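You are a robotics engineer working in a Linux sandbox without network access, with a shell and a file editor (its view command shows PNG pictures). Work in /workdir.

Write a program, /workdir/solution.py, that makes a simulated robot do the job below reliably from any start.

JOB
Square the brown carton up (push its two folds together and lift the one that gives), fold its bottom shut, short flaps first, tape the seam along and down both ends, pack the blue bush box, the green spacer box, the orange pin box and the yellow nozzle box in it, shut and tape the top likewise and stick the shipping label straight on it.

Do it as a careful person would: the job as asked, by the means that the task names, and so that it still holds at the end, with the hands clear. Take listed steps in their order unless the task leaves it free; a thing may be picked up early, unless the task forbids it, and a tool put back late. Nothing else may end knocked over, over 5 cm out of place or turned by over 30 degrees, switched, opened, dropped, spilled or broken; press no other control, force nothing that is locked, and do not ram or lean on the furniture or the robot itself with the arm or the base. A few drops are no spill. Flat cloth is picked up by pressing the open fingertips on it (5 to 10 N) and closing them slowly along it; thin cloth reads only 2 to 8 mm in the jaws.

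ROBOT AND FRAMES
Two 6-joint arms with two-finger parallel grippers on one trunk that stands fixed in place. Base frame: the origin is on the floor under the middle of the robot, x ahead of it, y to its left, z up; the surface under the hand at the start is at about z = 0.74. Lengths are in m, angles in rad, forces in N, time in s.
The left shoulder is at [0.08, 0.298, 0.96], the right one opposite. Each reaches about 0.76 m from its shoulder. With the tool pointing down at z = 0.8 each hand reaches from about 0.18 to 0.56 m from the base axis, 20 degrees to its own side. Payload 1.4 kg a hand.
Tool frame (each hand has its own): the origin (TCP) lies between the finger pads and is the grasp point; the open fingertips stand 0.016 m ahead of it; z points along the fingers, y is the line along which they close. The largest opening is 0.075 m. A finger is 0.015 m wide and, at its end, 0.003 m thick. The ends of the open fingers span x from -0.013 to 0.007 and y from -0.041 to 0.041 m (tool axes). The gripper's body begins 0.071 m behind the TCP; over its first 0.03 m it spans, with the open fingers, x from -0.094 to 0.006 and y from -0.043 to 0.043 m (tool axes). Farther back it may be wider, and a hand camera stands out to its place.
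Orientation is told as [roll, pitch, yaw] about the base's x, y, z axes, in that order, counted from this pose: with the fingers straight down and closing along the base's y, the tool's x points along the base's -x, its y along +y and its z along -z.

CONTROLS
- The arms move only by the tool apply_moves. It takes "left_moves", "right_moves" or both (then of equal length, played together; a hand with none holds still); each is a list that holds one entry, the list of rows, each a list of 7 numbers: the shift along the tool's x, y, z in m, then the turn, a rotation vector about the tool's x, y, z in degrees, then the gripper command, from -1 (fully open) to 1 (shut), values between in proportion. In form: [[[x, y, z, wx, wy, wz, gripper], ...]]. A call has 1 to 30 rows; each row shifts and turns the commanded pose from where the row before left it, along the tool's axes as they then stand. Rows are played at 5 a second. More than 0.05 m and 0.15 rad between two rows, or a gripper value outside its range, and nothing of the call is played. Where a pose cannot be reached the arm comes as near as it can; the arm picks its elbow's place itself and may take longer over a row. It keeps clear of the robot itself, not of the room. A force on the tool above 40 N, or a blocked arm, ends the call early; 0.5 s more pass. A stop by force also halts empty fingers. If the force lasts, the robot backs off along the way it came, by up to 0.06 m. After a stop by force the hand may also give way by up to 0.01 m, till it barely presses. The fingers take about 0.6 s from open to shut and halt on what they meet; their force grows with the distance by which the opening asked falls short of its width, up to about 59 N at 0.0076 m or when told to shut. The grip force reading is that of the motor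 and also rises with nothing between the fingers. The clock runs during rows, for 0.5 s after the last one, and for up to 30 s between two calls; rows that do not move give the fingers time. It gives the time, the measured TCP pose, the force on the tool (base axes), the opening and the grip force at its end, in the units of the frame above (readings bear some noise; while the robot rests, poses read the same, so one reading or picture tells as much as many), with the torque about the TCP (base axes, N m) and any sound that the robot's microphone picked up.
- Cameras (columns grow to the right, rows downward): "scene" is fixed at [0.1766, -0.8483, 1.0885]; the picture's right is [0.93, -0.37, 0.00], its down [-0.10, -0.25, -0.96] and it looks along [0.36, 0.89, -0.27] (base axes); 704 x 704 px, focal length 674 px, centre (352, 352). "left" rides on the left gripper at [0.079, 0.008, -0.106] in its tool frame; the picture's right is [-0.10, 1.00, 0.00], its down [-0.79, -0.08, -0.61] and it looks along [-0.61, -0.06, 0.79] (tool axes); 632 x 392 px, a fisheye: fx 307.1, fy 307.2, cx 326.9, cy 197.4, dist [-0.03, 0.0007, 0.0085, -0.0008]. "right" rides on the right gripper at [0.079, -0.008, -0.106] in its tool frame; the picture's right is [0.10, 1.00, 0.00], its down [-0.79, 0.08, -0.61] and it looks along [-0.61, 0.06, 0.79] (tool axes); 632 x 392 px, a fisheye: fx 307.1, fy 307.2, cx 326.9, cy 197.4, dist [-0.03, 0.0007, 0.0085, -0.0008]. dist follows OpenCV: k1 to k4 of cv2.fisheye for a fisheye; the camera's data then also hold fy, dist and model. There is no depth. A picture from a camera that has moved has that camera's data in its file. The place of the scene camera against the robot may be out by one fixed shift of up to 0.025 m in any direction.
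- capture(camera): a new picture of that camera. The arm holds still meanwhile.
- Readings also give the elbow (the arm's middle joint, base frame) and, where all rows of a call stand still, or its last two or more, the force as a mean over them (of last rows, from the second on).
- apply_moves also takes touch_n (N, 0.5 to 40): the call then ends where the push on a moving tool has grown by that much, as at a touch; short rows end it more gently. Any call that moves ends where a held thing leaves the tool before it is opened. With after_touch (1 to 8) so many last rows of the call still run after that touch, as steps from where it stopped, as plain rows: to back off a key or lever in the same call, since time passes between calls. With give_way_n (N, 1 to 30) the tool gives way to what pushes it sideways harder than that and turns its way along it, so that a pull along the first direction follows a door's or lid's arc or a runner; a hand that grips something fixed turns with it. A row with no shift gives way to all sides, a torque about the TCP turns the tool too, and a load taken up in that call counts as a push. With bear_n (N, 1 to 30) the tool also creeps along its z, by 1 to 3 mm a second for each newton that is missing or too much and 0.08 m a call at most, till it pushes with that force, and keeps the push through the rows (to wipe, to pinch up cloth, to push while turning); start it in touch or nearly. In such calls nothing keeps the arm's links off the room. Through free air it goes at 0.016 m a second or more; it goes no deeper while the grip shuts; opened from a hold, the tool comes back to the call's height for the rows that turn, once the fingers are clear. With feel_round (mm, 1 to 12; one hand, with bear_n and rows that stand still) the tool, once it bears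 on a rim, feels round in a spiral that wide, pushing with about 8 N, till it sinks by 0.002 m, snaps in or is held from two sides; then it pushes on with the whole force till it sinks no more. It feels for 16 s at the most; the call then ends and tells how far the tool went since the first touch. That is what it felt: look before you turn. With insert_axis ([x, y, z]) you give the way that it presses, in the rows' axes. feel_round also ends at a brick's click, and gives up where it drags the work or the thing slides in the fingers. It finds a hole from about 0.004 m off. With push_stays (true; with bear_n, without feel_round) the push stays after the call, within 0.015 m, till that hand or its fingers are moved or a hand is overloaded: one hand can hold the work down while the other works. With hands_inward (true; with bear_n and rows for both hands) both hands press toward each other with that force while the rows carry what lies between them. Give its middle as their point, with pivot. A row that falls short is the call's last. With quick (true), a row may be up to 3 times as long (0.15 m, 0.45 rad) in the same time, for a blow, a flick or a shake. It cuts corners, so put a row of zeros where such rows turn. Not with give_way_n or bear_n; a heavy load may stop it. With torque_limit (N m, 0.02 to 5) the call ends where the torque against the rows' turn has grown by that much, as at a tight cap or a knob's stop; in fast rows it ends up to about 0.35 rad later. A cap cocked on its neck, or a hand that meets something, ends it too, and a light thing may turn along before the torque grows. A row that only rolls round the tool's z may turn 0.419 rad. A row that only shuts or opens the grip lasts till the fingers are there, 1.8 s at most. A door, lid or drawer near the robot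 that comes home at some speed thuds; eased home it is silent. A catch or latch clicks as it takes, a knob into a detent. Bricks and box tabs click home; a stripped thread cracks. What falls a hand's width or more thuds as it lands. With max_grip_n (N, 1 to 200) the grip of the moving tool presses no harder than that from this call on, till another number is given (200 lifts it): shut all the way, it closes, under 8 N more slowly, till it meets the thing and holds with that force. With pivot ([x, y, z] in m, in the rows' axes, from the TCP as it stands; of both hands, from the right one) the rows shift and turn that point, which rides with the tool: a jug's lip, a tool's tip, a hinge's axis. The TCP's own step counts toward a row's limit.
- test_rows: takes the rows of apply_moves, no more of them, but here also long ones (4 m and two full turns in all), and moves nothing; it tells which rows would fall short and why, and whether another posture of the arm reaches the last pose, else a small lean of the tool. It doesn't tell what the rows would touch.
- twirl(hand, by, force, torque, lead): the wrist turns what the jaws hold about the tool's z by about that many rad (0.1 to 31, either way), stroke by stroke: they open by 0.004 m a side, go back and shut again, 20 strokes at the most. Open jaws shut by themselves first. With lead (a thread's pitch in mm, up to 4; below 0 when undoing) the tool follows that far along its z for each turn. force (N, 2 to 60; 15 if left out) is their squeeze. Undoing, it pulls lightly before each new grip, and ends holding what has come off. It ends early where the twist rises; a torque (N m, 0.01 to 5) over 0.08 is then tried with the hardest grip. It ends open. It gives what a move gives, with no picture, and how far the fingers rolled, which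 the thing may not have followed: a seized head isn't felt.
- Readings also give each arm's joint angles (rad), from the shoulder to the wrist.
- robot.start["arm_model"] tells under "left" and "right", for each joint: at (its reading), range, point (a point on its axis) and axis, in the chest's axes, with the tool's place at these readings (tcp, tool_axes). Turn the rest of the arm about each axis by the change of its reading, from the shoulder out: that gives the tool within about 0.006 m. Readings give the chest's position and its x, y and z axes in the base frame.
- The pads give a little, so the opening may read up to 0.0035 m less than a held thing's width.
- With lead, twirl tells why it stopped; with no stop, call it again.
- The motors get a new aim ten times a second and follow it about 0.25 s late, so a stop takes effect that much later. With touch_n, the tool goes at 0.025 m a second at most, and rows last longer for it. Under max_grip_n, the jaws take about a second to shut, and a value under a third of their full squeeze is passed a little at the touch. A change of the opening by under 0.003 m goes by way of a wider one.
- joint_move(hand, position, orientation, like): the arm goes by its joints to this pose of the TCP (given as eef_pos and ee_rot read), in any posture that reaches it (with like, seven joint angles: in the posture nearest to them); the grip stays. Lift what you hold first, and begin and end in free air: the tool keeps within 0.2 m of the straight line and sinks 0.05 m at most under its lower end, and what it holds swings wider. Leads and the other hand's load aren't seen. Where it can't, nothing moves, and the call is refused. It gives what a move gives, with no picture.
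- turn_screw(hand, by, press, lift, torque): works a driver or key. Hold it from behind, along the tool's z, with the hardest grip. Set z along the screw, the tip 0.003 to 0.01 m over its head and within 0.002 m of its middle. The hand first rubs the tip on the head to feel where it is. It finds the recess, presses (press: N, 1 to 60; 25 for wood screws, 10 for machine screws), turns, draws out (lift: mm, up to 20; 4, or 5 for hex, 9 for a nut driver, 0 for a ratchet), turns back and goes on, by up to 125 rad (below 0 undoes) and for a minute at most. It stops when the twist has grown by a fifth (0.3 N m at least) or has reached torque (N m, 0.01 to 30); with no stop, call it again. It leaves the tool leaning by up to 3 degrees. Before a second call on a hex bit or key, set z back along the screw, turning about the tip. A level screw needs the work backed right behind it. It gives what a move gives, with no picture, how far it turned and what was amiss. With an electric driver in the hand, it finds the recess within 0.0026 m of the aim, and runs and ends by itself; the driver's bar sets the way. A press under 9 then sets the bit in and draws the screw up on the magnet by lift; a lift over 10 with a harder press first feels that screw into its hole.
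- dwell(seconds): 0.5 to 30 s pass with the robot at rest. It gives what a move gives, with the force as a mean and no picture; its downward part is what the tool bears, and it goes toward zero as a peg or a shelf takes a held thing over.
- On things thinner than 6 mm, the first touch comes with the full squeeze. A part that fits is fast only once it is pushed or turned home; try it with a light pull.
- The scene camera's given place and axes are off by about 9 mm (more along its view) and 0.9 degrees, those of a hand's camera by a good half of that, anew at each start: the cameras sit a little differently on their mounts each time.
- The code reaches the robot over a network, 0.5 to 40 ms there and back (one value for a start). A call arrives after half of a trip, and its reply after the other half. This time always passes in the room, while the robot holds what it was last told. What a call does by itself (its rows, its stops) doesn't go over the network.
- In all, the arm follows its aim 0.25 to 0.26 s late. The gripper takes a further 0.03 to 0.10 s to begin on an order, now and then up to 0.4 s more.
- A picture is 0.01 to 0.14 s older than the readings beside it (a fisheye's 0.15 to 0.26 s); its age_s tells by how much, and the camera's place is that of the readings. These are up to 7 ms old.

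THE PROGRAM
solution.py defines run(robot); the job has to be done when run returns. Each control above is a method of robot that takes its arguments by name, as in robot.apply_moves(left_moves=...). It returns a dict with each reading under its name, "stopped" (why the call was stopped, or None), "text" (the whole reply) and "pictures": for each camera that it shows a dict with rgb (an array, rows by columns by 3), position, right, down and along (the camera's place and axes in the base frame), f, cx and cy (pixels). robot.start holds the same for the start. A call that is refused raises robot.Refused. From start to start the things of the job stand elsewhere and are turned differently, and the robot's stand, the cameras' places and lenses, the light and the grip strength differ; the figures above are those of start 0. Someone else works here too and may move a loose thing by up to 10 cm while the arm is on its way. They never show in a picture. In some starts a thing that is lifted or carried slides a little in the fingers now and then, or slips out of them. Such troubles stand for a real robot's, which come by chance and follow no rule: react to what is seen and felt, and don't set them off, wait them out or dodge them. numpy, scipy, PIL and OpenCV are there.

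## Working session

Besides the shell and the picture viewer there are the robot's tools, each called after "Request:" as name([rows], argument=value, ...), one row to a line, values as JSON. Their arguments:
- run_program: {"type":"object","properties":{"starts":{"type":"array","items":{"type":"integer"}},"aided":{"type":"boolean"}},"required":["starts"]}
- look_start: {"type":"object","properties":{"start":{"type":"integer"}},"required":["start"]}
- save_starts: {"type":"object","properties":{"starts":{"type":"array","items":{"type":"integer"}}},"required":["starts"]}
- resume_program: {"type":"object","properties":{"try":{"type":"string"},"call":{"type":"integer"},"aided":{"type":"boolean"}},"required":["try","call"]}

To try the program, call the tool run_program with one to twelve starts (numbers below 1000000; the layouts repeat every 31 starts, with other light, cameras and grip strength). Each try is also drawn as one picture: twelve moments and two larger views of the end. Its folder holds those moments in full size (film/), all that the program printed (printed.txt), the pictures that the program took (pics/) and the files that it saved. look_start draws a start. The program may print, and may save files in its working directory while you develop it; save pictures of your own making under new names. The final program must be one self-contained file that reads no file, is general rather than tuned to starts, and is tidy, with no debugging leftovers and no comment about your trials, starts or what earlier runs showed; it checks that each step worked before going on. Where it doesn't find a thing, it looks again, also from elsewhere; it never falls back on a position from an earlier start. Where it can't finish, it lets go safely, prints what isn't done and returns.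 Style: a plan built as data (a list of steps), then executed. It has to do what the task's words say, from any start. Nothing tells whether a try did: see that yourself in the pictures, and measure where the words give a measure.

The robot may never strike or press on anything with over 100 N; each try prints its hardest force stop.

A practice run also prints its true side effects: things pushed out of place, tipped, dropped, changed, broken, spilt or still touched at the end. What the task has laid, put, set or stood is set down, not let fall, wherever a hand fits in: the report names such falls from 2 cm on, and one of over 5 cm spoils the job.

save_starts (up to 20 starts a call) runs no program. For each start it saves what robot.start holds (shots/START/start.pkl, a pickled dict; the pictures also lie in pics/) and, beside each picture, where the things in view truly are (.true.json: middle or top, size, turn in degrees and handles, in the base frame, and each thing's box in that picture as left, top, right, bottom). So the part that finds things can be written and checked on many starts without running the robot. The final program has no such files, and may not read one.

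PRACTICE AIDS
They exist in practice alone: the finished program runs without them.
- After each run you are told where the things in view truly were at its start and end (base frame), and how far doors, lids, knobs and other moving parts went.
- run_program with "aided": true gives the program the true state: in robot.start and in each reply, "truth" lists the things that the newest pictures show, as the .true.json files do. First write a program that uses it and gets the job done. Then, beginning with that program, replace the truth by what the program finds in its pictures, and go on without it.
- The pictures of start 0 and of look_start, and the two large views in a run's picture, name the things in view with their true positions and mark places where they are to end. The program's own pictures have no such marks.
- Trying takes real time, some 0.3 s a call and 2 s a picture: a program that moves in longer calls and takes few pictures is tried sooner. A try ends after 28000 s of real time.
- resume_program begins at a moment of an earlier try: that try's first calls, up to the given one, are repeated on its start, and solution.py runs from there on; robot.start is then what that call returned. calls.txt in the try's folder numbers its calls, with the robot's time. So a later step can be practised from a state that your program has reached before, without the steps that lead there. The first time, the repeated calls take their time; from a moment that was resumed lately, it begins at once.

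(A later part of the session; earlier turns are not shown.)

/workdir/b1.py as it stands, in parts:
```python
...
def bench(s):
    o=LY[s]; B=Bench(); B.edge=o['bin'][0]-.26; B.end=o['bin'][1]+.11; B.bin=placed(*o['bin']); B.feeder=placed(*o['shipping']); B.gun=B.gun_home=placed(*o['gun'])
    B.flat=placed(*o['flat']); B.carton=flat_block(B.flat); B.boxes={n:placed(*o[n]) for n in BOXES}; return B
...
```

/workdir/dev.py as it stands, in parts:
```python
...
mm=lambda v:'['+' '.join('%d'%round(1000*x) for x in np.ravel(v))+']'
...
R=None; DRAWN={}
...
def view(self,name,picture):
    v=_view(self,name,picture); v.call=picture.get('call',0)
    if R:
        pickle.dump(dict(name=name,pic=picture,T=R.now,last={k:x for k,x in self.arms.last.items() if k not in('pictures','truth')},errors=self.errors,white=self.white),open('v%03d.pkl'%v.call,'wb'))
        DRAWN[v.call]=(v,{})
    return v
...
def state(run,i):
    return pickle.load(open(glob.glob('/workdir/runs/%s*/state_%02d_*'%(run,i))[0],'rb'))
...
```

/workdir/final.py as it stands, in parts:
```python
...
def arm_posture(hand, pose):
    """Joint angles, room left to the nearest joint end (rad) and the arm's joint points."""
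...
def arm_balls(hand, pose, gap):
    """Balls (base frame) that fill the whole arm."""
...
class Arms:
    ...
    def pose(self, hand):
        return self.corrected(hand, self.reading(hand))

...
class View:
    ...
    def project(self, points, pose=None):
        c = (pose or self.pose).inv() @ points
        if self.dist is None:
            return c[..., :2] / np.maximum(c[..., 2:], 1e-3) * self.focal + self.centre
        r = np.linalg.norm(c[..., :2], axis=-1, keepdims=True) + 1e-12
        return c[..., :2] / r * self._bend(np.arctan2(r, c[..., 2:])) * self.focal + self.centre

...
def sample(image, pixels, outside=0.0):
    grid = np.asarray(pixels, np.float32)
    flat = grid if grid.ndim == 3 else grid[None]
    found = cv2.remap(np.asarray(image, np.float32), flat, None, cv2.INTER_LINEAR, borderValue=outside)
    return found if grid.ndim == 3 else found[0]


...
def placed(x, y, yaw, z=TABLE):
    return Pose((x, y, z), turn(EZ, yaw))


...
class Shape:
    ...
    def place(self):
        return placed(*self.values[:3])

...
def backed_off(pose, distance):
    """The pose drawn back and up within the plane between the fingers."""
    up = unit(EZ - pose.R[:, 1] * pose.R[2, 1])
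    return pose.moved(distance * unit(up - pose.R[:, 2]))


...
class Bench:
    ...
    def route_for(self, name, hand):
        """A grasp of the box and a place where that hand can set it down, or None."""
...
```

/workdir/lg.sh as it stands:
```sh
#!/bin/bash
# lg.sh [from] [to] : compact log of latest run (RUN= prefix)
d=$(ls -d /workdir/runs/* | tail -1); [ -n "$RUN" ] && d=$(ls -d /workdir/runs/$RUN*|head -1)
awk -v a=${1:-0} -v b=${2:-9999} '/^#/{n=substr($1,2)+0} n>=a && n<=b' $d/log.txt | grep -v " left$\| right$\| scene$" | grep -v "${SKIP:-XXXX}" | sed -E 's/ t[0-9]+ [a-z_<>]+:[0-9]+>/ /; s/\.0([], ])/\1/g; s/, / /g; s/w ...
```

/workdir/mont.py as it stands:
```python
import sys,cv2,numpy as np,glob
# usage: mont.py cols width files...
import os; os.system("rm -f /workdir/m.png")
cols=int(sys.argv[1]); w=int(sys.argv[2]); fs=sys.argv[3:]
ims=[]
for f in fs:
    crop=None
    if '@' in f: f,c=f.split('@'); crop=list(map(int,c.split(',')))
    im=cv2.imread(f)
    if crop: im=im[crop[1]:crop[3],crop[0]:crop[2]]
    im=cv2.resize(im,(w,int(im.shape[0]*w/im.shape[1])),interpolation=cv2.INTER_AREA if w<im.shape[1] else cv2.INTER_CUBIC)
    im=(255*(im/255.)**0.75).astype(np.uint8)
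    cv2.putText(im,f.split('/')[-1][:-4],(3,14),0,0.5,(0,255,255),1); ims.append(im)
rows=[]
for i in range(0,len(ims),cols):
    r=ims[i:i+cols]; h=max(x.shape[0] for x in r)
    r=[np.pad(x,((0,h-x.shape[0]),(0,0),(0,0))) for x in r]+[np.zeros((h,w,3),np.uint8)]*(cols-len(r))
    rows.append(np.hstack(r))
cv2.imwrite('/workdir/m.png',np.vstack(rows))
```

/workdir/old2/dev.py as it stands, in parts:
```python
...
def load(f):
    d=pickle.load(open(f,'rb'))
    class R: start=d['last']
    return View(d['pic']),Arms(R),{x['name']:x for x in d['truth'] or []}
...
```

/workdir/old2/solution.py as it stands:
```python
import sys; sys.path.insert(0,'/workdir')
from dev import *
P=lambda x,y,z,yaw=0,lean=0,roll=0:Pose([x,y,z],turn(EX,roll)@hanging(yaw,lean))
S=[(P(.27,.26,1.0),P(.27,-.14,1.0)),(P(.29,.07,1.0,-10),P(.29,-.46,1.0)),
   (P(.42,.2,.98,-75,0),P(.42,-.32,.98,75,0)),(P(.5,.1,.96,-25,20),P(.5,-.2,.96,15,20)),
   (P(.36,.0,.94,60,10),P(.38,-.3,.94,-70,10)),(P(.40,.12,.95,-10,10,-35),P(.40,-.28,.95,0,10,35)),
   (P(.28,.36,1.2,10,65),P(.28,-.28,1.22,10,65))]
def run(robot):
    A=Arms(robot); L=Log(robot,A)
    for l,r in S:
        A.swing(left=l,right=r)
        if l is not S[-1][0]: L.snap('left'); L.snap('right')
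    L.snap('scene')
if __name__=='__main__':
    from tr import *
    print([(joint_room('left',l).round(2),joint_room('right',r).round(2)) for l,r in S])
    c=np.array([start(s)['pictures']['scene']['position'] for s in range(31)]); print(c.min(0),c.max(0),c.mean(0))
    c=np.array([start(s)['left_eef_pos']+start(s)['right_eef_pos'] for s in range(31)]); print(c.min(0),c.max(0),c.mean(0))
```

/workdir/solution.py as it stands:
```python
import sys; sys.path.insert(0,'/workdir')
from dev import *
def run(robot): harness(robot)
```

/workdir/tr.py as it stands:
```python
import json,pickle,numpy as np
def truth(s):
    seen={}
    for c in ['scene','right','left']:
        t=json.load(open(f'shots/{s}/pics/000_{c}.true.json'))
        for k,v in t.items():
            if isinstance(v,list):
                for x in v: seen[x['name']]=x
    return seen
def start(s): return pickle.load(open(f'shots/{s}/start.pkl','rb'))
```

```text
truly, at the start (base frame, m): brown carton middle [0.4, -0.145, 0.742], turned -90.0 degrees; blue bush box middle [0.305, 0.043, 0.759], turned -76.0 degrees; brown carton inside top [0.355, -0.145, 0.828], turned -90.0 degrees; green spacer box middle [0.255, 0.235, 0.757], turned -19.0 degrees; orange pin box middle [0.463, 0.059, 0.755], turned 89.0 degrees; yellow nozzle box middle [0.406, 0.18, 0.758], turned -146.0 degrees; shipping label middle [0.57, 0.105, 0.815], turned -90.0 degrees; brown carton left bottom flap middle [0.31, -0.11, 0.749], turned to 0.0 degrees (shut 90.0, open 0.0); brown carton front bottom flap middle [0.306, -0.145, 0.742], turned to 0.0 degrees (shut 90.0, open 0.0); brown carton left wall middle [0.4, -0.11, 0.749], turned to 2.0 degrees (shut 90.0, open 0.0); brown carton left top flap middle [0.49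, -0.11, 0.749], turned to 0.0 degrees (shut 90.0, open 0.0); brown carton back bottom flap middle [0.306, -0.315, 0.752], turned to 0.0 degrees (shut 90.0, open 0.0); brown carton front top flap middle [0.494, -0.145, 0.742], turned to 0.0 degrees (shut 90.0, open 0.0); notes bin middle [0.47, 0.315, 0.802], turned -90.0 degrees; brown carton back wall middle [0.4, -0.315, 0.752], turned to 178.0 degrees (shut 90.0, open 0.0); brown carton right bottom flap middle [0.31, -0.35, 0.745], turned to -0.0 degrees (shut 90.0, open 0.0)
truly, at the end (base frame, m): brown carton middle [0.363, -0.201, 0.792], turned 150.0 degrees; green spacer box middle [0.48, -0.124, 0.764], turned -121.0 degrees; orange pin box middle [0.444, -0.177, 0.8], turned 58.0 degrees; yellow nozzle box middle [0.406, 0.18, 0.758], turned -146.0 degrees; shipping label middle [0.57, 0.105, 0.815], turned -90.0 degrees; brown carton front top flap middle [0.363, -0.201, 0.886], turned to 0.4 degrees (shut 90.0, open 0.0); label feeder middle [0.596, 0.105, 0.777], turned -90.0 degrees; brown carton back top flap middle [0.445, -0.048, 0.886], turned to -0.4 degrees (shut 90.0, open 0.0); notes bin middle [0.47, 0.315, 0.802], turned -90.0 degrees; brown carton back wall middle [0.445, -0.048, 0.792], turned to 92.2 degrees (shut 90.0, open 0.0); brown carton right top flap middle [0.299, -0.063, 0.882], turned to 0.7 degrees (shut 90.0, open 0.0); brown carton left top flap middle [0.51, -0.187, 0.882], turned to -1.5 degrees (shut 90.0, open 0.0); brown carton front bottom flap middle [0.385, -0.164, 0.742], turned to 90.1 degrees (shut 90.0, open 0.0); brown carton left wall middle [0.509, -0.186, 0.792], turned to 87.8 degrees (shut 90.0, open 0.0); red tape gun middle [0.405, -0.527, 0.769],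 turned 30.0 degrees; samples bin middle [0.81, 0.21, 0.802], turned 0.0 degrees
truly, parts that move: brown carton left bottom flap turns from 90 (shut) to 0 (open) degrees: 0 at the start, 0 to 161 on the way, 89.7 at the end; brown carton front bottom flap turns from 90 (shut) to 0 (open) degrees: 0 at the start, -1.4 to 90.3 on the way, 90.1 at the end; brown carton left wall turns from 90 (shut) to 0 (open) degrees: 2 at the start, 2 to 135 on the way, 87.8 at the end; brown carton left top flap turns from 90 (shut) to 0 (open) degrees: 0 at the start, -2.5 to 0 on the way, -1.5 at the end; brown carton back bottom flap turns from 90 (shut) to 0 (open) degrees: 0 at the start, 0 to 90.3 on the way, 90 at the end; brown carton front top flap turns from 90 (shut) to 0 (open) degrees: 0 at the start, -1.9 to 11.9 on the way, 0.4 at the end; brown carton back wall turns from 90 (shut) to 0 (open) degrees: 178 at the start, 45 to 178 on the way, 92.2 at the end; brown carton right bottom flap turns from 90 (shut) to 0 (open) degrees: -0 at the start, -0 to 105.9 on the way, 89.8 at the end
0#21 1#33 2#71 3#90 4#111 5#207   NOTE #265 t388 tape_seam:317>lay_strip:280 stopped in row 2 (left hand): the force on the tool passed its limit at 42 N (the readings are from after the stop); the
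6#298 7#337 8#348 9#366 10#383 11#400 FAILED 12 #440 the yellow box cannot be packed

start 148: the program ran to its end; ended at 1043 s after 662 calls; force stops 0; side effects: none; picture: runs/102_start148/film.png
truly, at the start (base frame, m): brown carton middle [0.501, -0.229, 0.742], turned -68.0 degrees; blue bush box middle [0.439, 0.017, 0.759], turned 77.0 degrees; brown carton inside top [0.46, -0.245, 0.828], turned -68.0 degrees; green spacer box middle [0.442, 0.179, 0.757], turned 103.0 degrees; orange pin box middle [0.72, -0.058, 0.755], turned -64.0 degrees; yellow nozzle box middle [0.561, -0.009, 0.758], turned -81.0 degrees; shipping label middle [0.744, 0.086, 0.815], turned -119.0 degrees; brown carton left bottom flap middle [0.405, -0.229, 0.749], turned to 0.0 degrees (shut 90.0, open 0.0); brown carton front bottom flap middle [0.414, -0.263, 0.742], turned to 0.0 degrees (shut 90.0, open 0.0); brown carton left wall middle [0.488, -0.196, 0.749], turned to 2.0 degrees (shut 90.0, open 0.0); brown carton back bottom flap middle [0.477, -0.421, 0.752], turned to 0.0 degrees (shut 90.0, open 0.0); brown carton left top flap middle [0.572, -0.163, 0.749], turned to 0.0 degrees (shut 90.0, open 0.0); brown carton front top flap middle [0.588, -0.194, 0.742], turned to 0.0 degrees (shut 90.0, open 0.0); brown carton right bottom flap middle [0.494, -0.452, 0.745], turned to -0.0 degrees (shut 90.0, open 0.0); brown carton back wall middle [0.564, -0.386, 0.752], turned to 178.0 degrees (shut 90.0, open 0.0); notes bin middle [0.62, 0.265, 0.802], turned -90.0 degrees
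truly, at the end (base frame, m): brown carton middle [0.442, -0.166, 0.792], turned 156.0 degrees; shipping label middle [0.466, -0.13, 0.845], turned -114.0 degrees; brown carton front top flap middle [0.459, -0.127, 0.843], turned to 90.2 degrees (shut 90.0, open 0.0); brown carton right top flap middle [0.405, -0.055, 0.834], turned to 96.7 degrees (shut 90.0, open 0.0); brown carton right wall middle [0.366, -0.037, 0.792], turned to 89.8 degrees (shut 90.0, open 0.0); brown carton front bottom flap middle [0.459, -0.127, 0.742], turned to 90.0 degrees (shut 90.0, open 0.0); brown carton left top flap middle [0.549, -0.119, 0.839], turned to 89.9 degrees (shut 90.0, open 0.0); brown carton back top flap middle [0.495, -0.047, 0.843], turned to 90.1 degrees (shut 90.0, open 0.0); notes bin middle [0.62, 0.265, 0.802], turned -90.0 degrees; brown carton left wall middle [0.588, -0.136, 0.792], turned to 89.8 degrees (shut 90.0, open 0.0); brown carton back bottom flap middle [0.495, -0.047, 0.742], turned to 90.0 degrees (shut 90.0, open 0.0)
truly, parts that move: brown carton left bottom flap turns from 90 (shut) to 0 (open) degrees: 0 at the start, 0 to 163.5 on the way, 89.7 at the end; brown carton front bottom flap turns from 90 (shut) to 0 (open) degrees: 0 at the start, -2.8 to 90.3 on the way, 90 at the end; brown carton left wall turns from 90 (shut) to 0 (open) degrees: 2 at the start, 2 to 135 on the way, 89.8 at the end; brown carton back bottom flap turns from 90 (shut) to 0 (open) degrees: 0 at the start, -4.3 to 90.3 on the way, 90 at the end; brown carton left top flap turns from 90 (shut) to 0 (open) degrees: 0 at the start, 0 to 97.1 on the way, 89.9 at the end; brown carton front top flap turns from 90 (shut) to 0 (open) degrees: 0 at the start,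 -1.3 to 90.3 on the way, 90.2 at the end; brown carton right bottom flap turns from 90 (shut) to 0 (open) degrees: -0 at the start, -0 to 100.9 on the way, 89.7 at the end; brown carton back wall turns from 90 (shut) to 0 (open) degrees: 178 at the start, 45 to 178 on the way, 90.2 at the end
0#21 1#65 2#94 3#113 4#124 5#220 6#318 7#354 8#365 9#382 10#399 11#417 12#434 13#530   NOTE #592 t903 lay_strip:281>roll_tape:249 heard: snap, rip
14#608 15#629 16#657 17#662 DONE 662 [466 -130 845] [17 -28 5] [76 114 0] y0.8 t0 [0.845, 0.845] tip [-351 311 157] w74.9

start 142: the program ran to its end; ended at 143 s after 67 calls; force stops 0; side effects: none; picture: runs/102_start142/film.png
truly, at the start (base frame, m): blue bush box middle [0.386, -0.048, 0.759], turned 119.0 degrees; brown carton inside top [0.535, -0.179, 0.828], turned -121.0 degrees; green spacer box middle [0.385, 0.119, 0.757], turned 171.0 degrees; orange pin box middle [0.482, 0.009, 0.755], turned -160.0 degrees; yellow nozzle box middle [0.582, 0.023, 0.758], turned 91.0 degrees; shipping label middle [0.682, 0.108, 0.815], turned -94.0 degrees; brown carton back bottom flap middle [0.406, -0.3, 0.752], turned to 0.0 degrees (shut 90.0, open 0.0); brown carton right bottom flap middle [0.391, -0.332, 0.745], turned to -0.0 degrees (shut 90.0, open 0.0); brown carton back wall middle [0.486, -0.348, 0.752], turned to 178.0 degrees (shut 90.0, open 0.0); brown carton front bottom flap middle [0.493, -0.154, 0.742], turned to 0.0 degrees (shut 90.0, open 0.0); brown carton right wall middle [0.468, -0.378, 0.745], turned to 2.0 degrees (shut 90.0, open 0.0); brown carton left bottom flap middle [0.514, -0.126, 0.749], turned to 0.0 degrees (shut 90.0, open 0.0); brown carton left wall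 middle [0.591, -0.172, 0.749], turned to 2.0 degrees (shut 90.0, open 0.0); brown carton back top flap middle [0.567, -0.396, 0.752], turned to 0.0 degrees (shut 90.0, open 0.0); brown carton right top flap middle [0.546, -0.424, 0.745], turned to -0.0 degrees (shut 90.0, open 0.0); brown carton front top flap middle [0.654, -0.25, 0.742], turned to 0.0 degrees (shut 90.0, open 0.0)
truly, at the end (base frame, m): brown carton middle [0.573, -0.202, 0.742], turned -121.0 degrees; blue bush box middle [0.375, 0.333, 0.759], turned 90.0 degrees; brown carton inside top [0.535, -0.179, 0.828], turned -121.0 degrees; green spacer box middle [0.385, 0.119, 0.757], turned 171.0 degrees; orange pin box middle [0.375, 0.261, 0.755], turned -91.0 degrees; yellow nozzle box middle [0.54, 0.086, 0.758], turned 95.0 degrees; shipping label middle [0.682, 0.108, 0.815], turned -94.0 degrees; notes bin middle [0.57, 0.265, 0.802], turned -90.0 degrees; label feeder middle [0.708, 0.106, 0.777], turned -94.0 degrees; brown carton right bottom flap middle [0.391, -0.332, 0.745], turned to -0.0 degrees (shut 90.0, open 0.0); brown carton back bottom flap middle [0.406, -0.3, 0.752], turned to 0.0 degrees (shut 90.0, open 0.0); brown carton right wall middle [0.468, -0.378, 0.745], turned to 2.0 degrees (shut 90.0, open 0.0); brown carton back wall middle [0.486, -0.348, 0.752], turned to 178.0 degrees (shut 90.0, open 0.0); brown carton front bottom flap middle [0.493, -0.154, 0.742], turned to 0.0 degrees (shut 90.0, open 0.0); brown carton right top flap middle [0.546, -0.424, 0.745], turned to -0.0 degrees (shut 90.0, open 0.0); brown carton back top flap middle [0.567, -0.396, 0.752], turned to 0.0 degrees (shut 90.0, open 0.0)
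truly, parts that move: brown carton back bottom flap turns from 90 (shut) to 0 (open) degrees: 0 at the start, 0 to 0 on the way, 0 at the end; brown carton right bottom flap turns from 90 (shut) to 0 (open) degrees: -0 at the start, -0 to -0 on the way, -0 at the end; brown carton back wall turns from 90 (shut) to 0 (open) degrees: 178 at the start, 178 to 178 on the way, 178 at the end; brown carton front bottom flap turns from 90 (shut) to 0 (open) degrees: 0 at the start, 0 to 0 on the way, 0 at the end; brown carton right wall turns from 90 (shut) to 0 (open) degrees: 2 at the start, 2 to 2 on the way, 2 at the end; brown carton left bottom flap turns from 90 (shut) to 0 (open) degrees: 0 at the start, 0 to 0 on the way, 0 at the end; brown carton left wall turns from 90 (shut) to 0 (open) degrees: 2 at the start, 2 to 2 on the way, 2 at the end; brown carton back top flap turns from 90 (shut) to 0 (open) degrees: 0 at the start, 0 to 0 on the way, 0 at the end
0#21 FAILED 1 #67 the yellow box has slipped out and is not to be seen

start 1: the program ran to its end; ended at 805 s after 431 calls; force stops 1, the hardest at 40 N; side effects: none; picture: runs/102_start1/film.png
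truly, at the start (base frame, m): brown carton middle [0.4, -0.095, 0.742], turned -90.0 degrees; blue bush box middle [0.31, 0.274, 0.759], turned 6.0 degrees; brown carton inside top [0.355, -0.095, 0.828], turned -90.0 degrees; green spacer box middle [0.295, 0.195, 0.757], turned -87.0 degrees; orange pin box middle [0.35, 0.132, 0.755], turned 84.0 degrees; yellow nozzle box middle [0.468, 0.174, 0.758], turned -122.0 degrees; shipping label middle [0.57, 0.155, 0.815], turned -90.0 degrees; brown carton left bottom flap middle [0.31, -0.06, 0.749], turned to 0.0 degrees (shut 90.0, open 0.0); brown carton front bottom flap middle [0.306, -0.095, 0.742], turned to 0.0 degrees (shut 90.0, open 0.0); brown carton left wall middle [0.4, -0.06, 0.749], turned to 2.0 degrees (shut 90.0, open 0.0); brown carton back bottom flap middle [0.306, -0.265, 0.752], turned to 0.0 degrees (shut 90.0, open 0.0); brown carton back wall middle [0.4, -0.265, 0.752], turned to 178.0 degrees (shut 90.0, open 0.0); brown carton left top flap middle [0.49, -0.06, 0.749], turned to 0.0 degrees (shut 90.0, open 0.0); brown carton front top flap middle [0.494, -0.095, 0.742], turned to 0.0 degrees (shut 90.0, open 0.0); brown carton right bottom flap middle [0.31, -0.3, 0.745], turned to -0.0 degrees (shut 90.0, open 0.0); notes bin middle [0.47, 0.365, 0.802], turned -90.0 degrees
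truly, at the end (base frame, m): brown carton middle [0.413, -0.198, 0.876], turned -10.0 degrees; blue bush box middle [0.31, 0.281, 0.759], turned 5.0 degrees; brown carton inside top [0.427, -0.113, 0.921], turned -10.0 degrees; green spacer box middle [0.248, 0.44, 0.757], turned -150.0 degrees; orange pin box middle [0.35, 0.132, 0.755], turned 84.0 degrees; yellow nozzle box middle [0.468, 0.174, 0.758], turned -122.0 degrees; shipping label middle [0.57, 0.155, 0.815], turned -90.0 degrees; brown carton back wall middle [0.448, -0.028, 0.876], turned to 92.3 degrees (shut 90.0, open 0.0); brown carton left bottom flap middle [0.352, -0.101, 0.921], turned to 92.6 degrees (shut 90.0, open 0.0); brown carton front bottom flap middle [0.42, -0.155, 0.927], turned to 90.1 degrees (shut 90.0, open 0.0); brown carton back bottom flap middle [0.441, -0.071, 0.927], turned to 90.0 degrees (shut 90.0, open 0.0); brown carton left wall middle [0.31, -0.093, 0.876], turned to 87.7 degrees (shut 90.0, open 0.0); brown carton back top flap middle [0.448, -0.029, 0.783], turned to 1.5 degrees (shut 90.0, open 0.0); label feeder middle [0.596, 0.155, 0.777], turned -90.0 degrees; brown carton right wall middle [0.55, -0.133, 0.876], turned to 87.7 degrees (shut 90.0, open 0.0); brown carton left top flap middle [0.31, -0.093, 0.787], turned to -0.0 degrees (shut 90.0, open 0.0)
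truly, parts that move: brown carton left bottom flap turns from 90 (shut) to 0 (open) degrees: 0 at the start, 0 to 156.5 on the way, 92.6 at the end; brown carton front bottom flap turns from 90 (shut) to 0 (open) degrees: 0 at the start, -1.5 to 90.3 on the way, 90.1 at the end; brown carton left wall turns from 90 (shut) to 0 (open) degrees: 2 at the start, 2 to 135 on the way, 87.7 at the end; brown carton back bottom flap turns from 90 (shut) to 0 (open) degrees: 0 at the start, -1.2 to 90.3 on the way, 90 at the end; brown carton back wall turns from 90 (shut) to 0 (open) degrees: 178 at the start, 45 to 178 on the way, 92.3 at the end; brown carton left top flap turns from 90 (shut) to 0 (open) degrees: 0 at the start, 0 to 0 on the way, -0 at the end; brown carton front top flap turns from 90 (shut) to 0 (open) degrees: 0 at the start, -1.8 to 8.7 on the way, -0.4 at the end; brown carton right bottom flap turns from 90 (shut) to 0 (open) degrees: -0 at the start, -0 to 100.4 on the way, 89.9 at the end
0#21   NOTE #25 t50 shift_a_box:97>take_box:57 stopped in row 4 (left hand): the force on the tool passed its limit at 40 N (the readings are from after the stop); the
1#54 2#83 3#103 4#124 5#220   NOTE #237 t376 lay_strip:268>travel:78 stopped in row 12 (right hand): the held thing left the tool
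6#333 FAILED 7 #431 the carton cannot be turned
```

```bash
cd /workdir; RUN=102_start128 W=420 ./lg.sh 371 393 | sed 's/c\[[^]]*\] t90//; s/fbf=90//;s/bbf=90//;s/rw=88//' | cut -c1-260; RUN=102_start137 W=60 ./lg.sh 36 42; python3 mont.py 2 640 runs/102_start128/film/11* runs/102_start137/film/11*
```

```text
#371 :78 |r [308 -300 1018] F[-1 1 0] w74.8  in[400 -128 748] y151 
#372 :78 |l [343 86 830] F[-2 1 1] w65.6  in[400 -128 748] y151 
   fit orange [370 90] [0] a0.95 n92
#374 :57 |l [362 89 764] F[-2 0 1] w65.6  
#375 :58 |l [362 88 763] F[0 0 1]  
#376 :64 |l [343 87 828] F[1 -1 -2] w66  
#377 :78 |l [355 95 914] F[-3 1 0] w66  
   fit orange [401 163] [0] a0.94 n82
   fit orange [399 163] [0] a0.91 n52
   fit orange [394 159] [0] a0.55 n53
#379 :78 |l [465 133 913] F[-3 1 0] w66  
   fit orange [400 164] [0] a0.97 n161
   fit orange [399 164] [0] a0.95 n103
   fit orange [401 163] [0] a0.55 n94
   fit orange [399 163] [-0] a0.59 n81
#381 :78 |r [308 -300 1019] F[0 1 0] w74.8  
#382 :78 |r [265 -329 1020] F[-1 -1 0] w74.8  
#383 :78 |l [351 153 850] F[0 -1 2] w66  
#384 :78 |l [343 162 823] F[0 0 1] w66  
   fit orange [407 157] [2] a0.88 n69
#386 :57 |l [383 156 762] F[-1 0 2] w66  
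#387 :58 |l [384 155 762] F[1 -1 0] w39.8  
#388 :60 |l [365 156 794] F[1 -1 -4] w39.8  
#389 :78 |l [320 289 929] F[1 1 -1] w39.8  
#390 :78 |l [300 337 831] F[1 -2 -1] w39.8  the left forearm leant on something up to 26 N stopped in row 12 (left hand): the arm was blocked; the commanded pose is now the measured one
#391 :80 |l [290 335 837] F[0 -2 -2] w39.8  the left forearm leant on something up to 22 N stopped in row 3 (left hand): the arm was blocked (forearm on something outside); the commanded pose is now the measured one
#392 :78 |l [295 335 836] F[1 -5 1] w39.8  the left forearm leant on something up to 31 N stopped in row 2 (left hand): the arm was blocked (forearm on something outside); the commanded pose is now the measured one
#393 :80 |l [285 333 843] F[3 0 -2] w39.8  the left forearm leant on something up to 29 N stopped in row 3 (left hand): the arm was blocked (forearm on something outside); the commanded pose is now the measured one
   fit orange [635 -93] [167] a0.85 n76
#37 :57 |l [616 -90 773] F[-6 4 2] w66.3 in[319 -208 828] y-
#38 :58 |l [616 -90 772] F[-1 1 0] w42.5 in[319 -208 828] y-
#39 :60 |l [597 -78 799] F[6 -4 -4] w42.5 in[319 -208 828] y
#40 :78 |l [244 353 971] F[-1 -2 0] w40.9 in[319 -208 828] y
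#41 :80 |l [231 346 980] F[0 -1 0] w40.9 in[319 -208 828] y-
#42 :78 |l [230 346 974] F[-1 -4 -1] w40.9 in[319 -208 828] 
```

View /workdir/m.png

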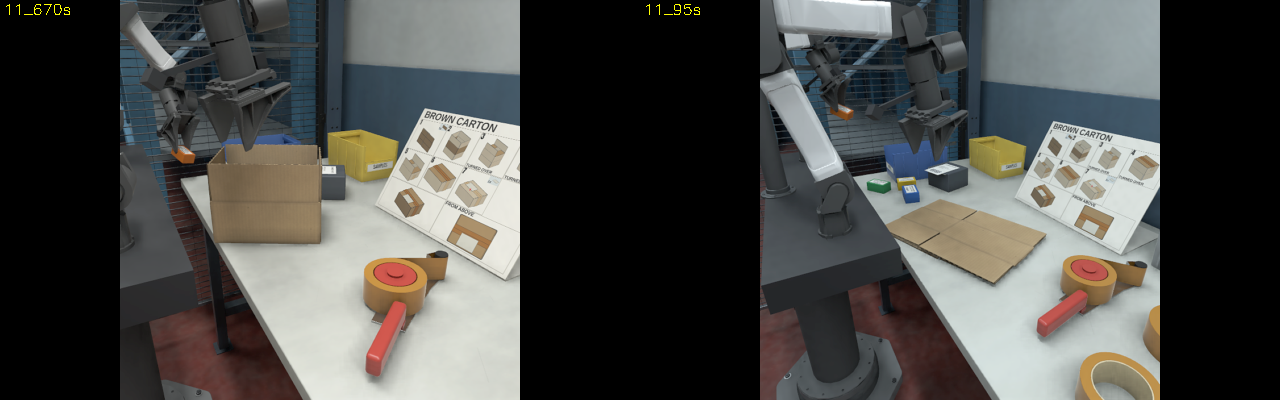

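```bash
cd /workdir && tail -4 runs/102_start128/calls.txt | cut -c1-300; cat > t.py <<'E'
from dev import *
import re
seen={}
for r in sorted(glob.glob('runs/09[68]_*')+glob.glob('runs/10[02]_*')):
    s=int(r.split('start')[1]); job,i,n,T=state(r[5:]+'/'*0,1) if 0 else pickle.load(open(glob.glob(r+'/state_01*')[0],'rb'))
    seen.setdefault(s%31,[]).append('%.2f/%.3f/%.3f'%(job.bench.edge,job.bench.end,job.bench.bin.p[1]))
print({k:v[0] for k,v in sorted(seen.items())})
print(list(T))
E
python3 t.py; python3 mont.py 3 530 runs/102_start128/o014* runs/102_start137/o014* runs/102_start126/o014* runs/102_start128/o002* runs/102_start137/o002* runs/102_start148/o014*
```

```text
392 667.1 s apply_moves
393 668.0 s apply_moves
394 669.0 s apply_moves
395 670.0 s apply_moves
{0: '0.26/0.528/0.422', 1: '0.21/0.477/0.368', 2: '0.26/0.528/0.419', 3: '0.31/0.530/0.422', 4: '0.26/0.378/0.272', 5: '0.30/0.378/0.266', 6: '0.26/0.374/0.263', 7: '0.25/0.371/0.260', 8: '0.26/0.422/0.317', 9: '0.25/0.474/0.362', 10: '0.21/0.374/0.266', 11: '0.26/0.524/0.416', 12: '0.26/0.419/0.308', 13: '0.21/0.378/0.275', 14: '0.25/0.422/0.311', 15: '0.27/0.381/0.275', 16: '0.26/0.381/0.275', 17: '0.21/0.374/0.269', 18: '0.30/0.378/0.269', 19: '0.26/0.374/0.263', 20: '0.26/0.425/0.317', 21: '0.21/0.428/0.323', 22: '0.36/0.381/0.278', 23: '0.30/0.477/0.368', 24: '0.35/0.374/0.266', 25: '0.26/0.477/0.371', 26: '0.36/0.378/0.266', 27: '0.21/0.425/0.317', 28: '0.30/0.474/0.362', 29: '0.30/0.374/0.260', 30: '0.30/0.374/0.266'}
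['brown carton', 'blue bush box', 'brown carton inside', 'green spacer box', 'orange pin box', 'yellow nozzle box', 'shipping label', 'brown carton left bottom flap', 'brown carton front bottom flap', 'brown carton left wall', 'brown carton back bottom flap', 'brown carton left top flap', 'brown carton front top flap', 'brown carton right bottom flap', 'brown carton back wall', 'notes bin', 'brown carton right wall', 'small parcel tape roll', 'brown carton back top flap', 'brown carton right top flap']
```

View /workdir/m.png

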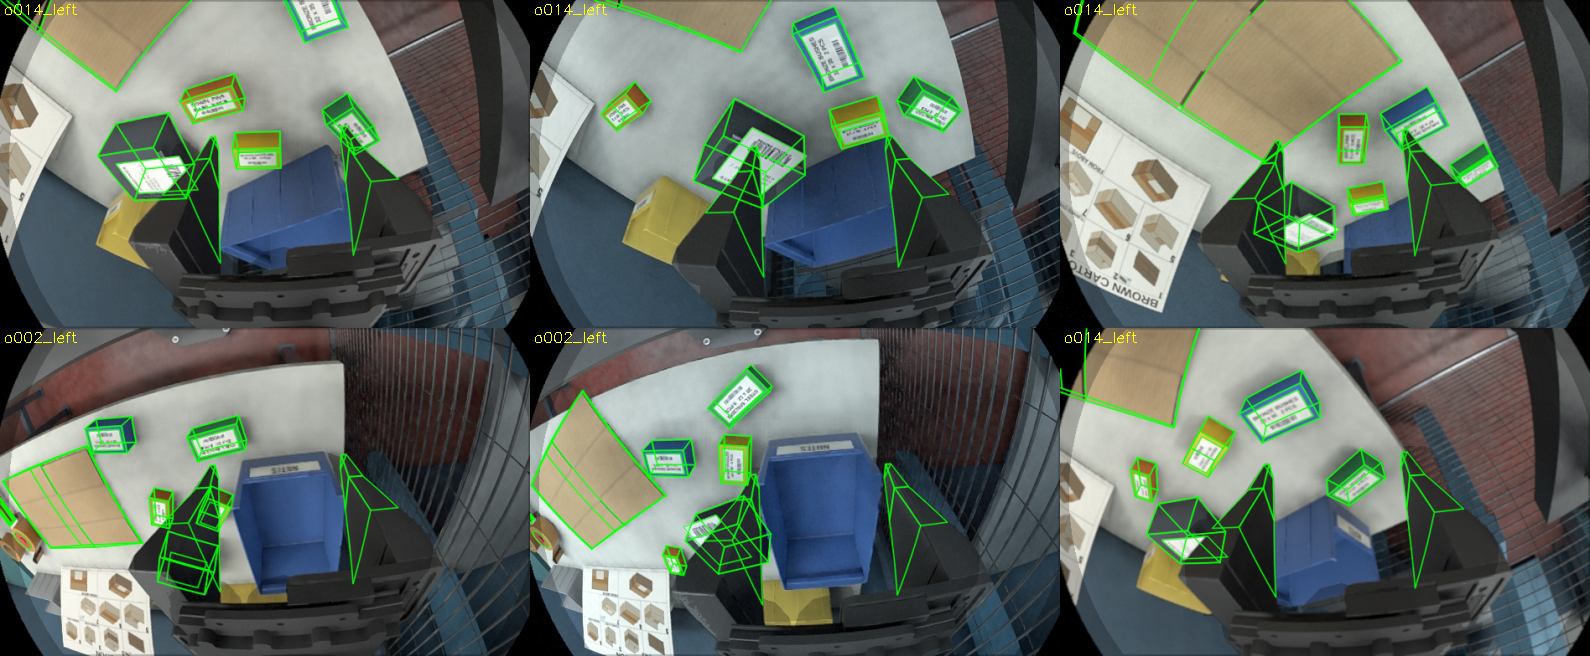

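```bash
cd /workdir && cat > t.py <<'E'
from dev import *
job,i,n,T=state('102_start128',11); B=job.bench
B.boxes['orange']=placed(.399,.163,0)
(pose,gap,hold),place=B.route_for('orange','left'); P=backed_off(place@hold,.055); print(mm(P.p),place.yaw,P.R[:,2])
P.p=vec(.3,.337,.831); b=arm_balls('left',P,.04); print([mm(j) for j in arm_posture('left',P)[2]],(b[:,1]+b[:,3]).max())
# fence distance from two views: sweep planes y=const
for r in ('102_start128','102_start137','102_start126','102_start145','102_start148','102_start142','102_start1','102_start130'):
    job=pickle.load(open(glob.glob('runs/%s/state_01*'%r)[0],'rb'))[0]; V=[]
    for c in (2,14,8,17):
        d=pickle.load(open('runs/%s/v%03d.pkl'%(r,c),'rb')); job.arms.last=d['last']; V.append(job.sight.view(d['name'],d['pic']))
    v=V[0]; x,z=np.meshgrid(np.arange(.1,.5,.001),np.arange(1.05,.1,-.001)); im=sample(v.rgb,v.project(np.dstack([x,np.full_like(x,job.bench.end+.14),z])))
    g=im.mean(2)[150:450,80:250].mean(1); g-=ndimage.gaussian_filter1d(g,15); F=np.abs(np.fft.rfft(g*np.hanning(len(g)),8192)); k=np.argmax(F[100:])+100
    print(r,'end %.3f cam %.3f period %.2f mm'%(job.bench.end,v.pose.p[1],8192/k))
E
python3 t.py
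```

```text
[299 375 816] -59.99999999999999 [ 0.394 -0.682 -0.616]
['[77 311 960]', '[107 332 1221]', '[254 431 1042]', '[248 427 968]'] 0.5000583117714982
102_start128 end 0.378 cam 0.267 period 29.79 mm
102_start137 end 0.374 cam 0.257 period 29.36 mm
102_start126 end 0.528 cam 0.275 period 28.35 mm
102_start145 end 0.428 cam 0.274 period 29.05 mm
102_start148 end 0.378 cam 0.269 period 29.68 mm
102_start142 end 0.378 cam 0.273 period 29.57 mm
102_start1 end 0.477 cam 0.265 period 28.64 mm
102_start130 end 0.374 cam 0.274 period 29.68 mm
```

```bash
cd /workdir && RUN=102_start145 W=50 ./lg.sh 401 418; RUN=102_start142 W=50 ./lg.sh 42 60 | head -40; cat lay2.py; python3 mont.py 3 530 runs/102_start145/o40[3-9]* runs/102_start142/o04[5-9]* runs/102_start142/o05[0-4]*
```

```text
#401 :78 |r [306 -292 1020] F[2 -2 2] w74.9 c[363 
#402 :78 |l [376 190 842] F[0 0 1] w71.1 c[363 -20
   fit yellow [407 184] [125] a0.53 n100
#404 :78 |l [481 152 920] F[-5 2 -1] w71.1 c[363 -
   fit yellow [399 189] [125] a0.94 n79
#406 :78 |r [305 -292 1020] F[0 0 0] w74.9 c[363 -
#407 :78 |l [374 192 841] F[2 -1 -1] w71.1 c[363 -
   fit yellow [406 184] [126] a0.53 n100
#409 :78 |l [480 153 920] F[-4 2 -1] w71.1 c[363 -
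   fit yellow [399 188] [125] a0.94 n78
#411 :78 |r [305 -292 1020] F[0 0 0] w74.9 c[363 -
#412 :78 |l [374 191 840] F[3 -1 0] w71.1 c[363 -2
   fit yellow [405 184] [126] a0.53 n100
#414 :78 |l [481 150 920] F[-4 2 -1] w71.1 c[363 -
   fit yellow [399 187] [125] a0.94 n78
#416 :78 |r [305 -292 1020] F[-1 1 0] w74.9 c[363 
#417 :78 |l [375 189 840] F[2 0 -1] w71.1 c[363 -2
   fit yellow [404 183] [126] a0.52 n99
#42 :78 |r [272 -328 1020] F[-1 1 -1] w75 c[573 -2
#43 :78 |l [556 16 841] F[4 -3 0] w70.9 c[573 -202
   fit yellow [580 25] [2] a0.95 n99
#45 :57 |l [586 12 781] F[-3 2 3] w70.7 c[573 -202
#46 :58 |l [580 14 774] F[0 -1 0] c[573 -202 742] 
#47 :64 |l [560 14 839] F[3 -1 -2] w70.9 c[573 -20
#48 :78 |l [452 86 920] F[3 -2 1] w70.9 c[573 -202
   fit yellow [537 88] [6] a0.93 n68
   fit yellow [881 201] [6] a0.57 n25
   fit yellow [784 193] [6] a0.35 n38
#50 :78 |l [505 265 919] F[2 0 0] w70.9 c[573 -202
   fit yellow [537 88] [6] a0.51 n129
   fit yellow [537 88] [6] a0.51 n129
   fit yellow [536 89] [6] a0.47 n81
   fit yellow [860 196] [96] a0.35 n63
#52 :78 |l [450 85 920] F[2 -2 0] w70.9 c[573 -202
   fit yellow [539 86] [6] a0.93 n68
   fit yellow [884 199] [6] a0.55 n24
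#54 :78 |l [503 264 919] F[2 0 0] w70.9 c[573 -202
   fit yellow [539 86] [7] a0.52 n127
   fit yellow [539 86] [7] a0.52 n127
   fit yellow [538 87] [6] a0.46 n82
#56 :78 |l [450 85 920] F[2 -1 0] w70.9 c[573 -202
   fit yellow [539 86] [7] a0.93 n68
   fit yellow [884 200] [6] a0.59 n24
#58 :78 |l [503 264 919] F[-6 -1 -1] w70.9 in[535 
   fit yellow [539 86] [7] a0.51 n129
   fit yellow [539 86] [7] a0.51 n129
   fit yellow [538 87] [6] a0.48 n81
#60 :78 |l [450 85 919] F[-2 2 0] w70.9 c[573 -202
from dev import *
from tr import *
out={}
for s in range(31):
    class R: start=start(s)
    A=Arms(R); S=Sight(A); V=[S.view(n,p) for n,p in R.start['pictures'].items()]; T=truth(s); H=[v for v in V if v.name!='scene']
    fl=flat_shape(search([v for v in V if v.name!='left'],flat_layers(),WORKTOP,range(-60,61,5))[0]); S.fit(V,[fl,finger_shape('right')],(30,15,8,4),True)
    g=gun_shape(search([v for v in V if v.name!='left'],gun_layers(),(.2,.9,-.85,-.3),range(-30,31,6))[0]); S.fit(V,[g])
    b=search(H,bin_layers(),(.25,.9,.1,.6),[0])[0]; b=(.47+.05*np.clip(round((b[0]-.465)/.05),0,3),.265 if b[1]<.34 else .415,0)
    if 'notes bin' in T: b=(*T['notes bin']['centre'][:2],0)
    o=dict(flat=fl.values,gun=g.values,bin=vec(*b))
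    for n,x in T.items():
        if n.endswith('box') or n=='shipping label': o[n.split()[0]]=vec(*x['centre'][:2],wrap(x['yaw']+90,180))
    out[s]=o; print(s,o['flat'].round(2),o['gun'].round(2),o['bin'][:2],o['shipping'].round(2))
pickle.dump(out,open('layouts.pk','wb'))
```

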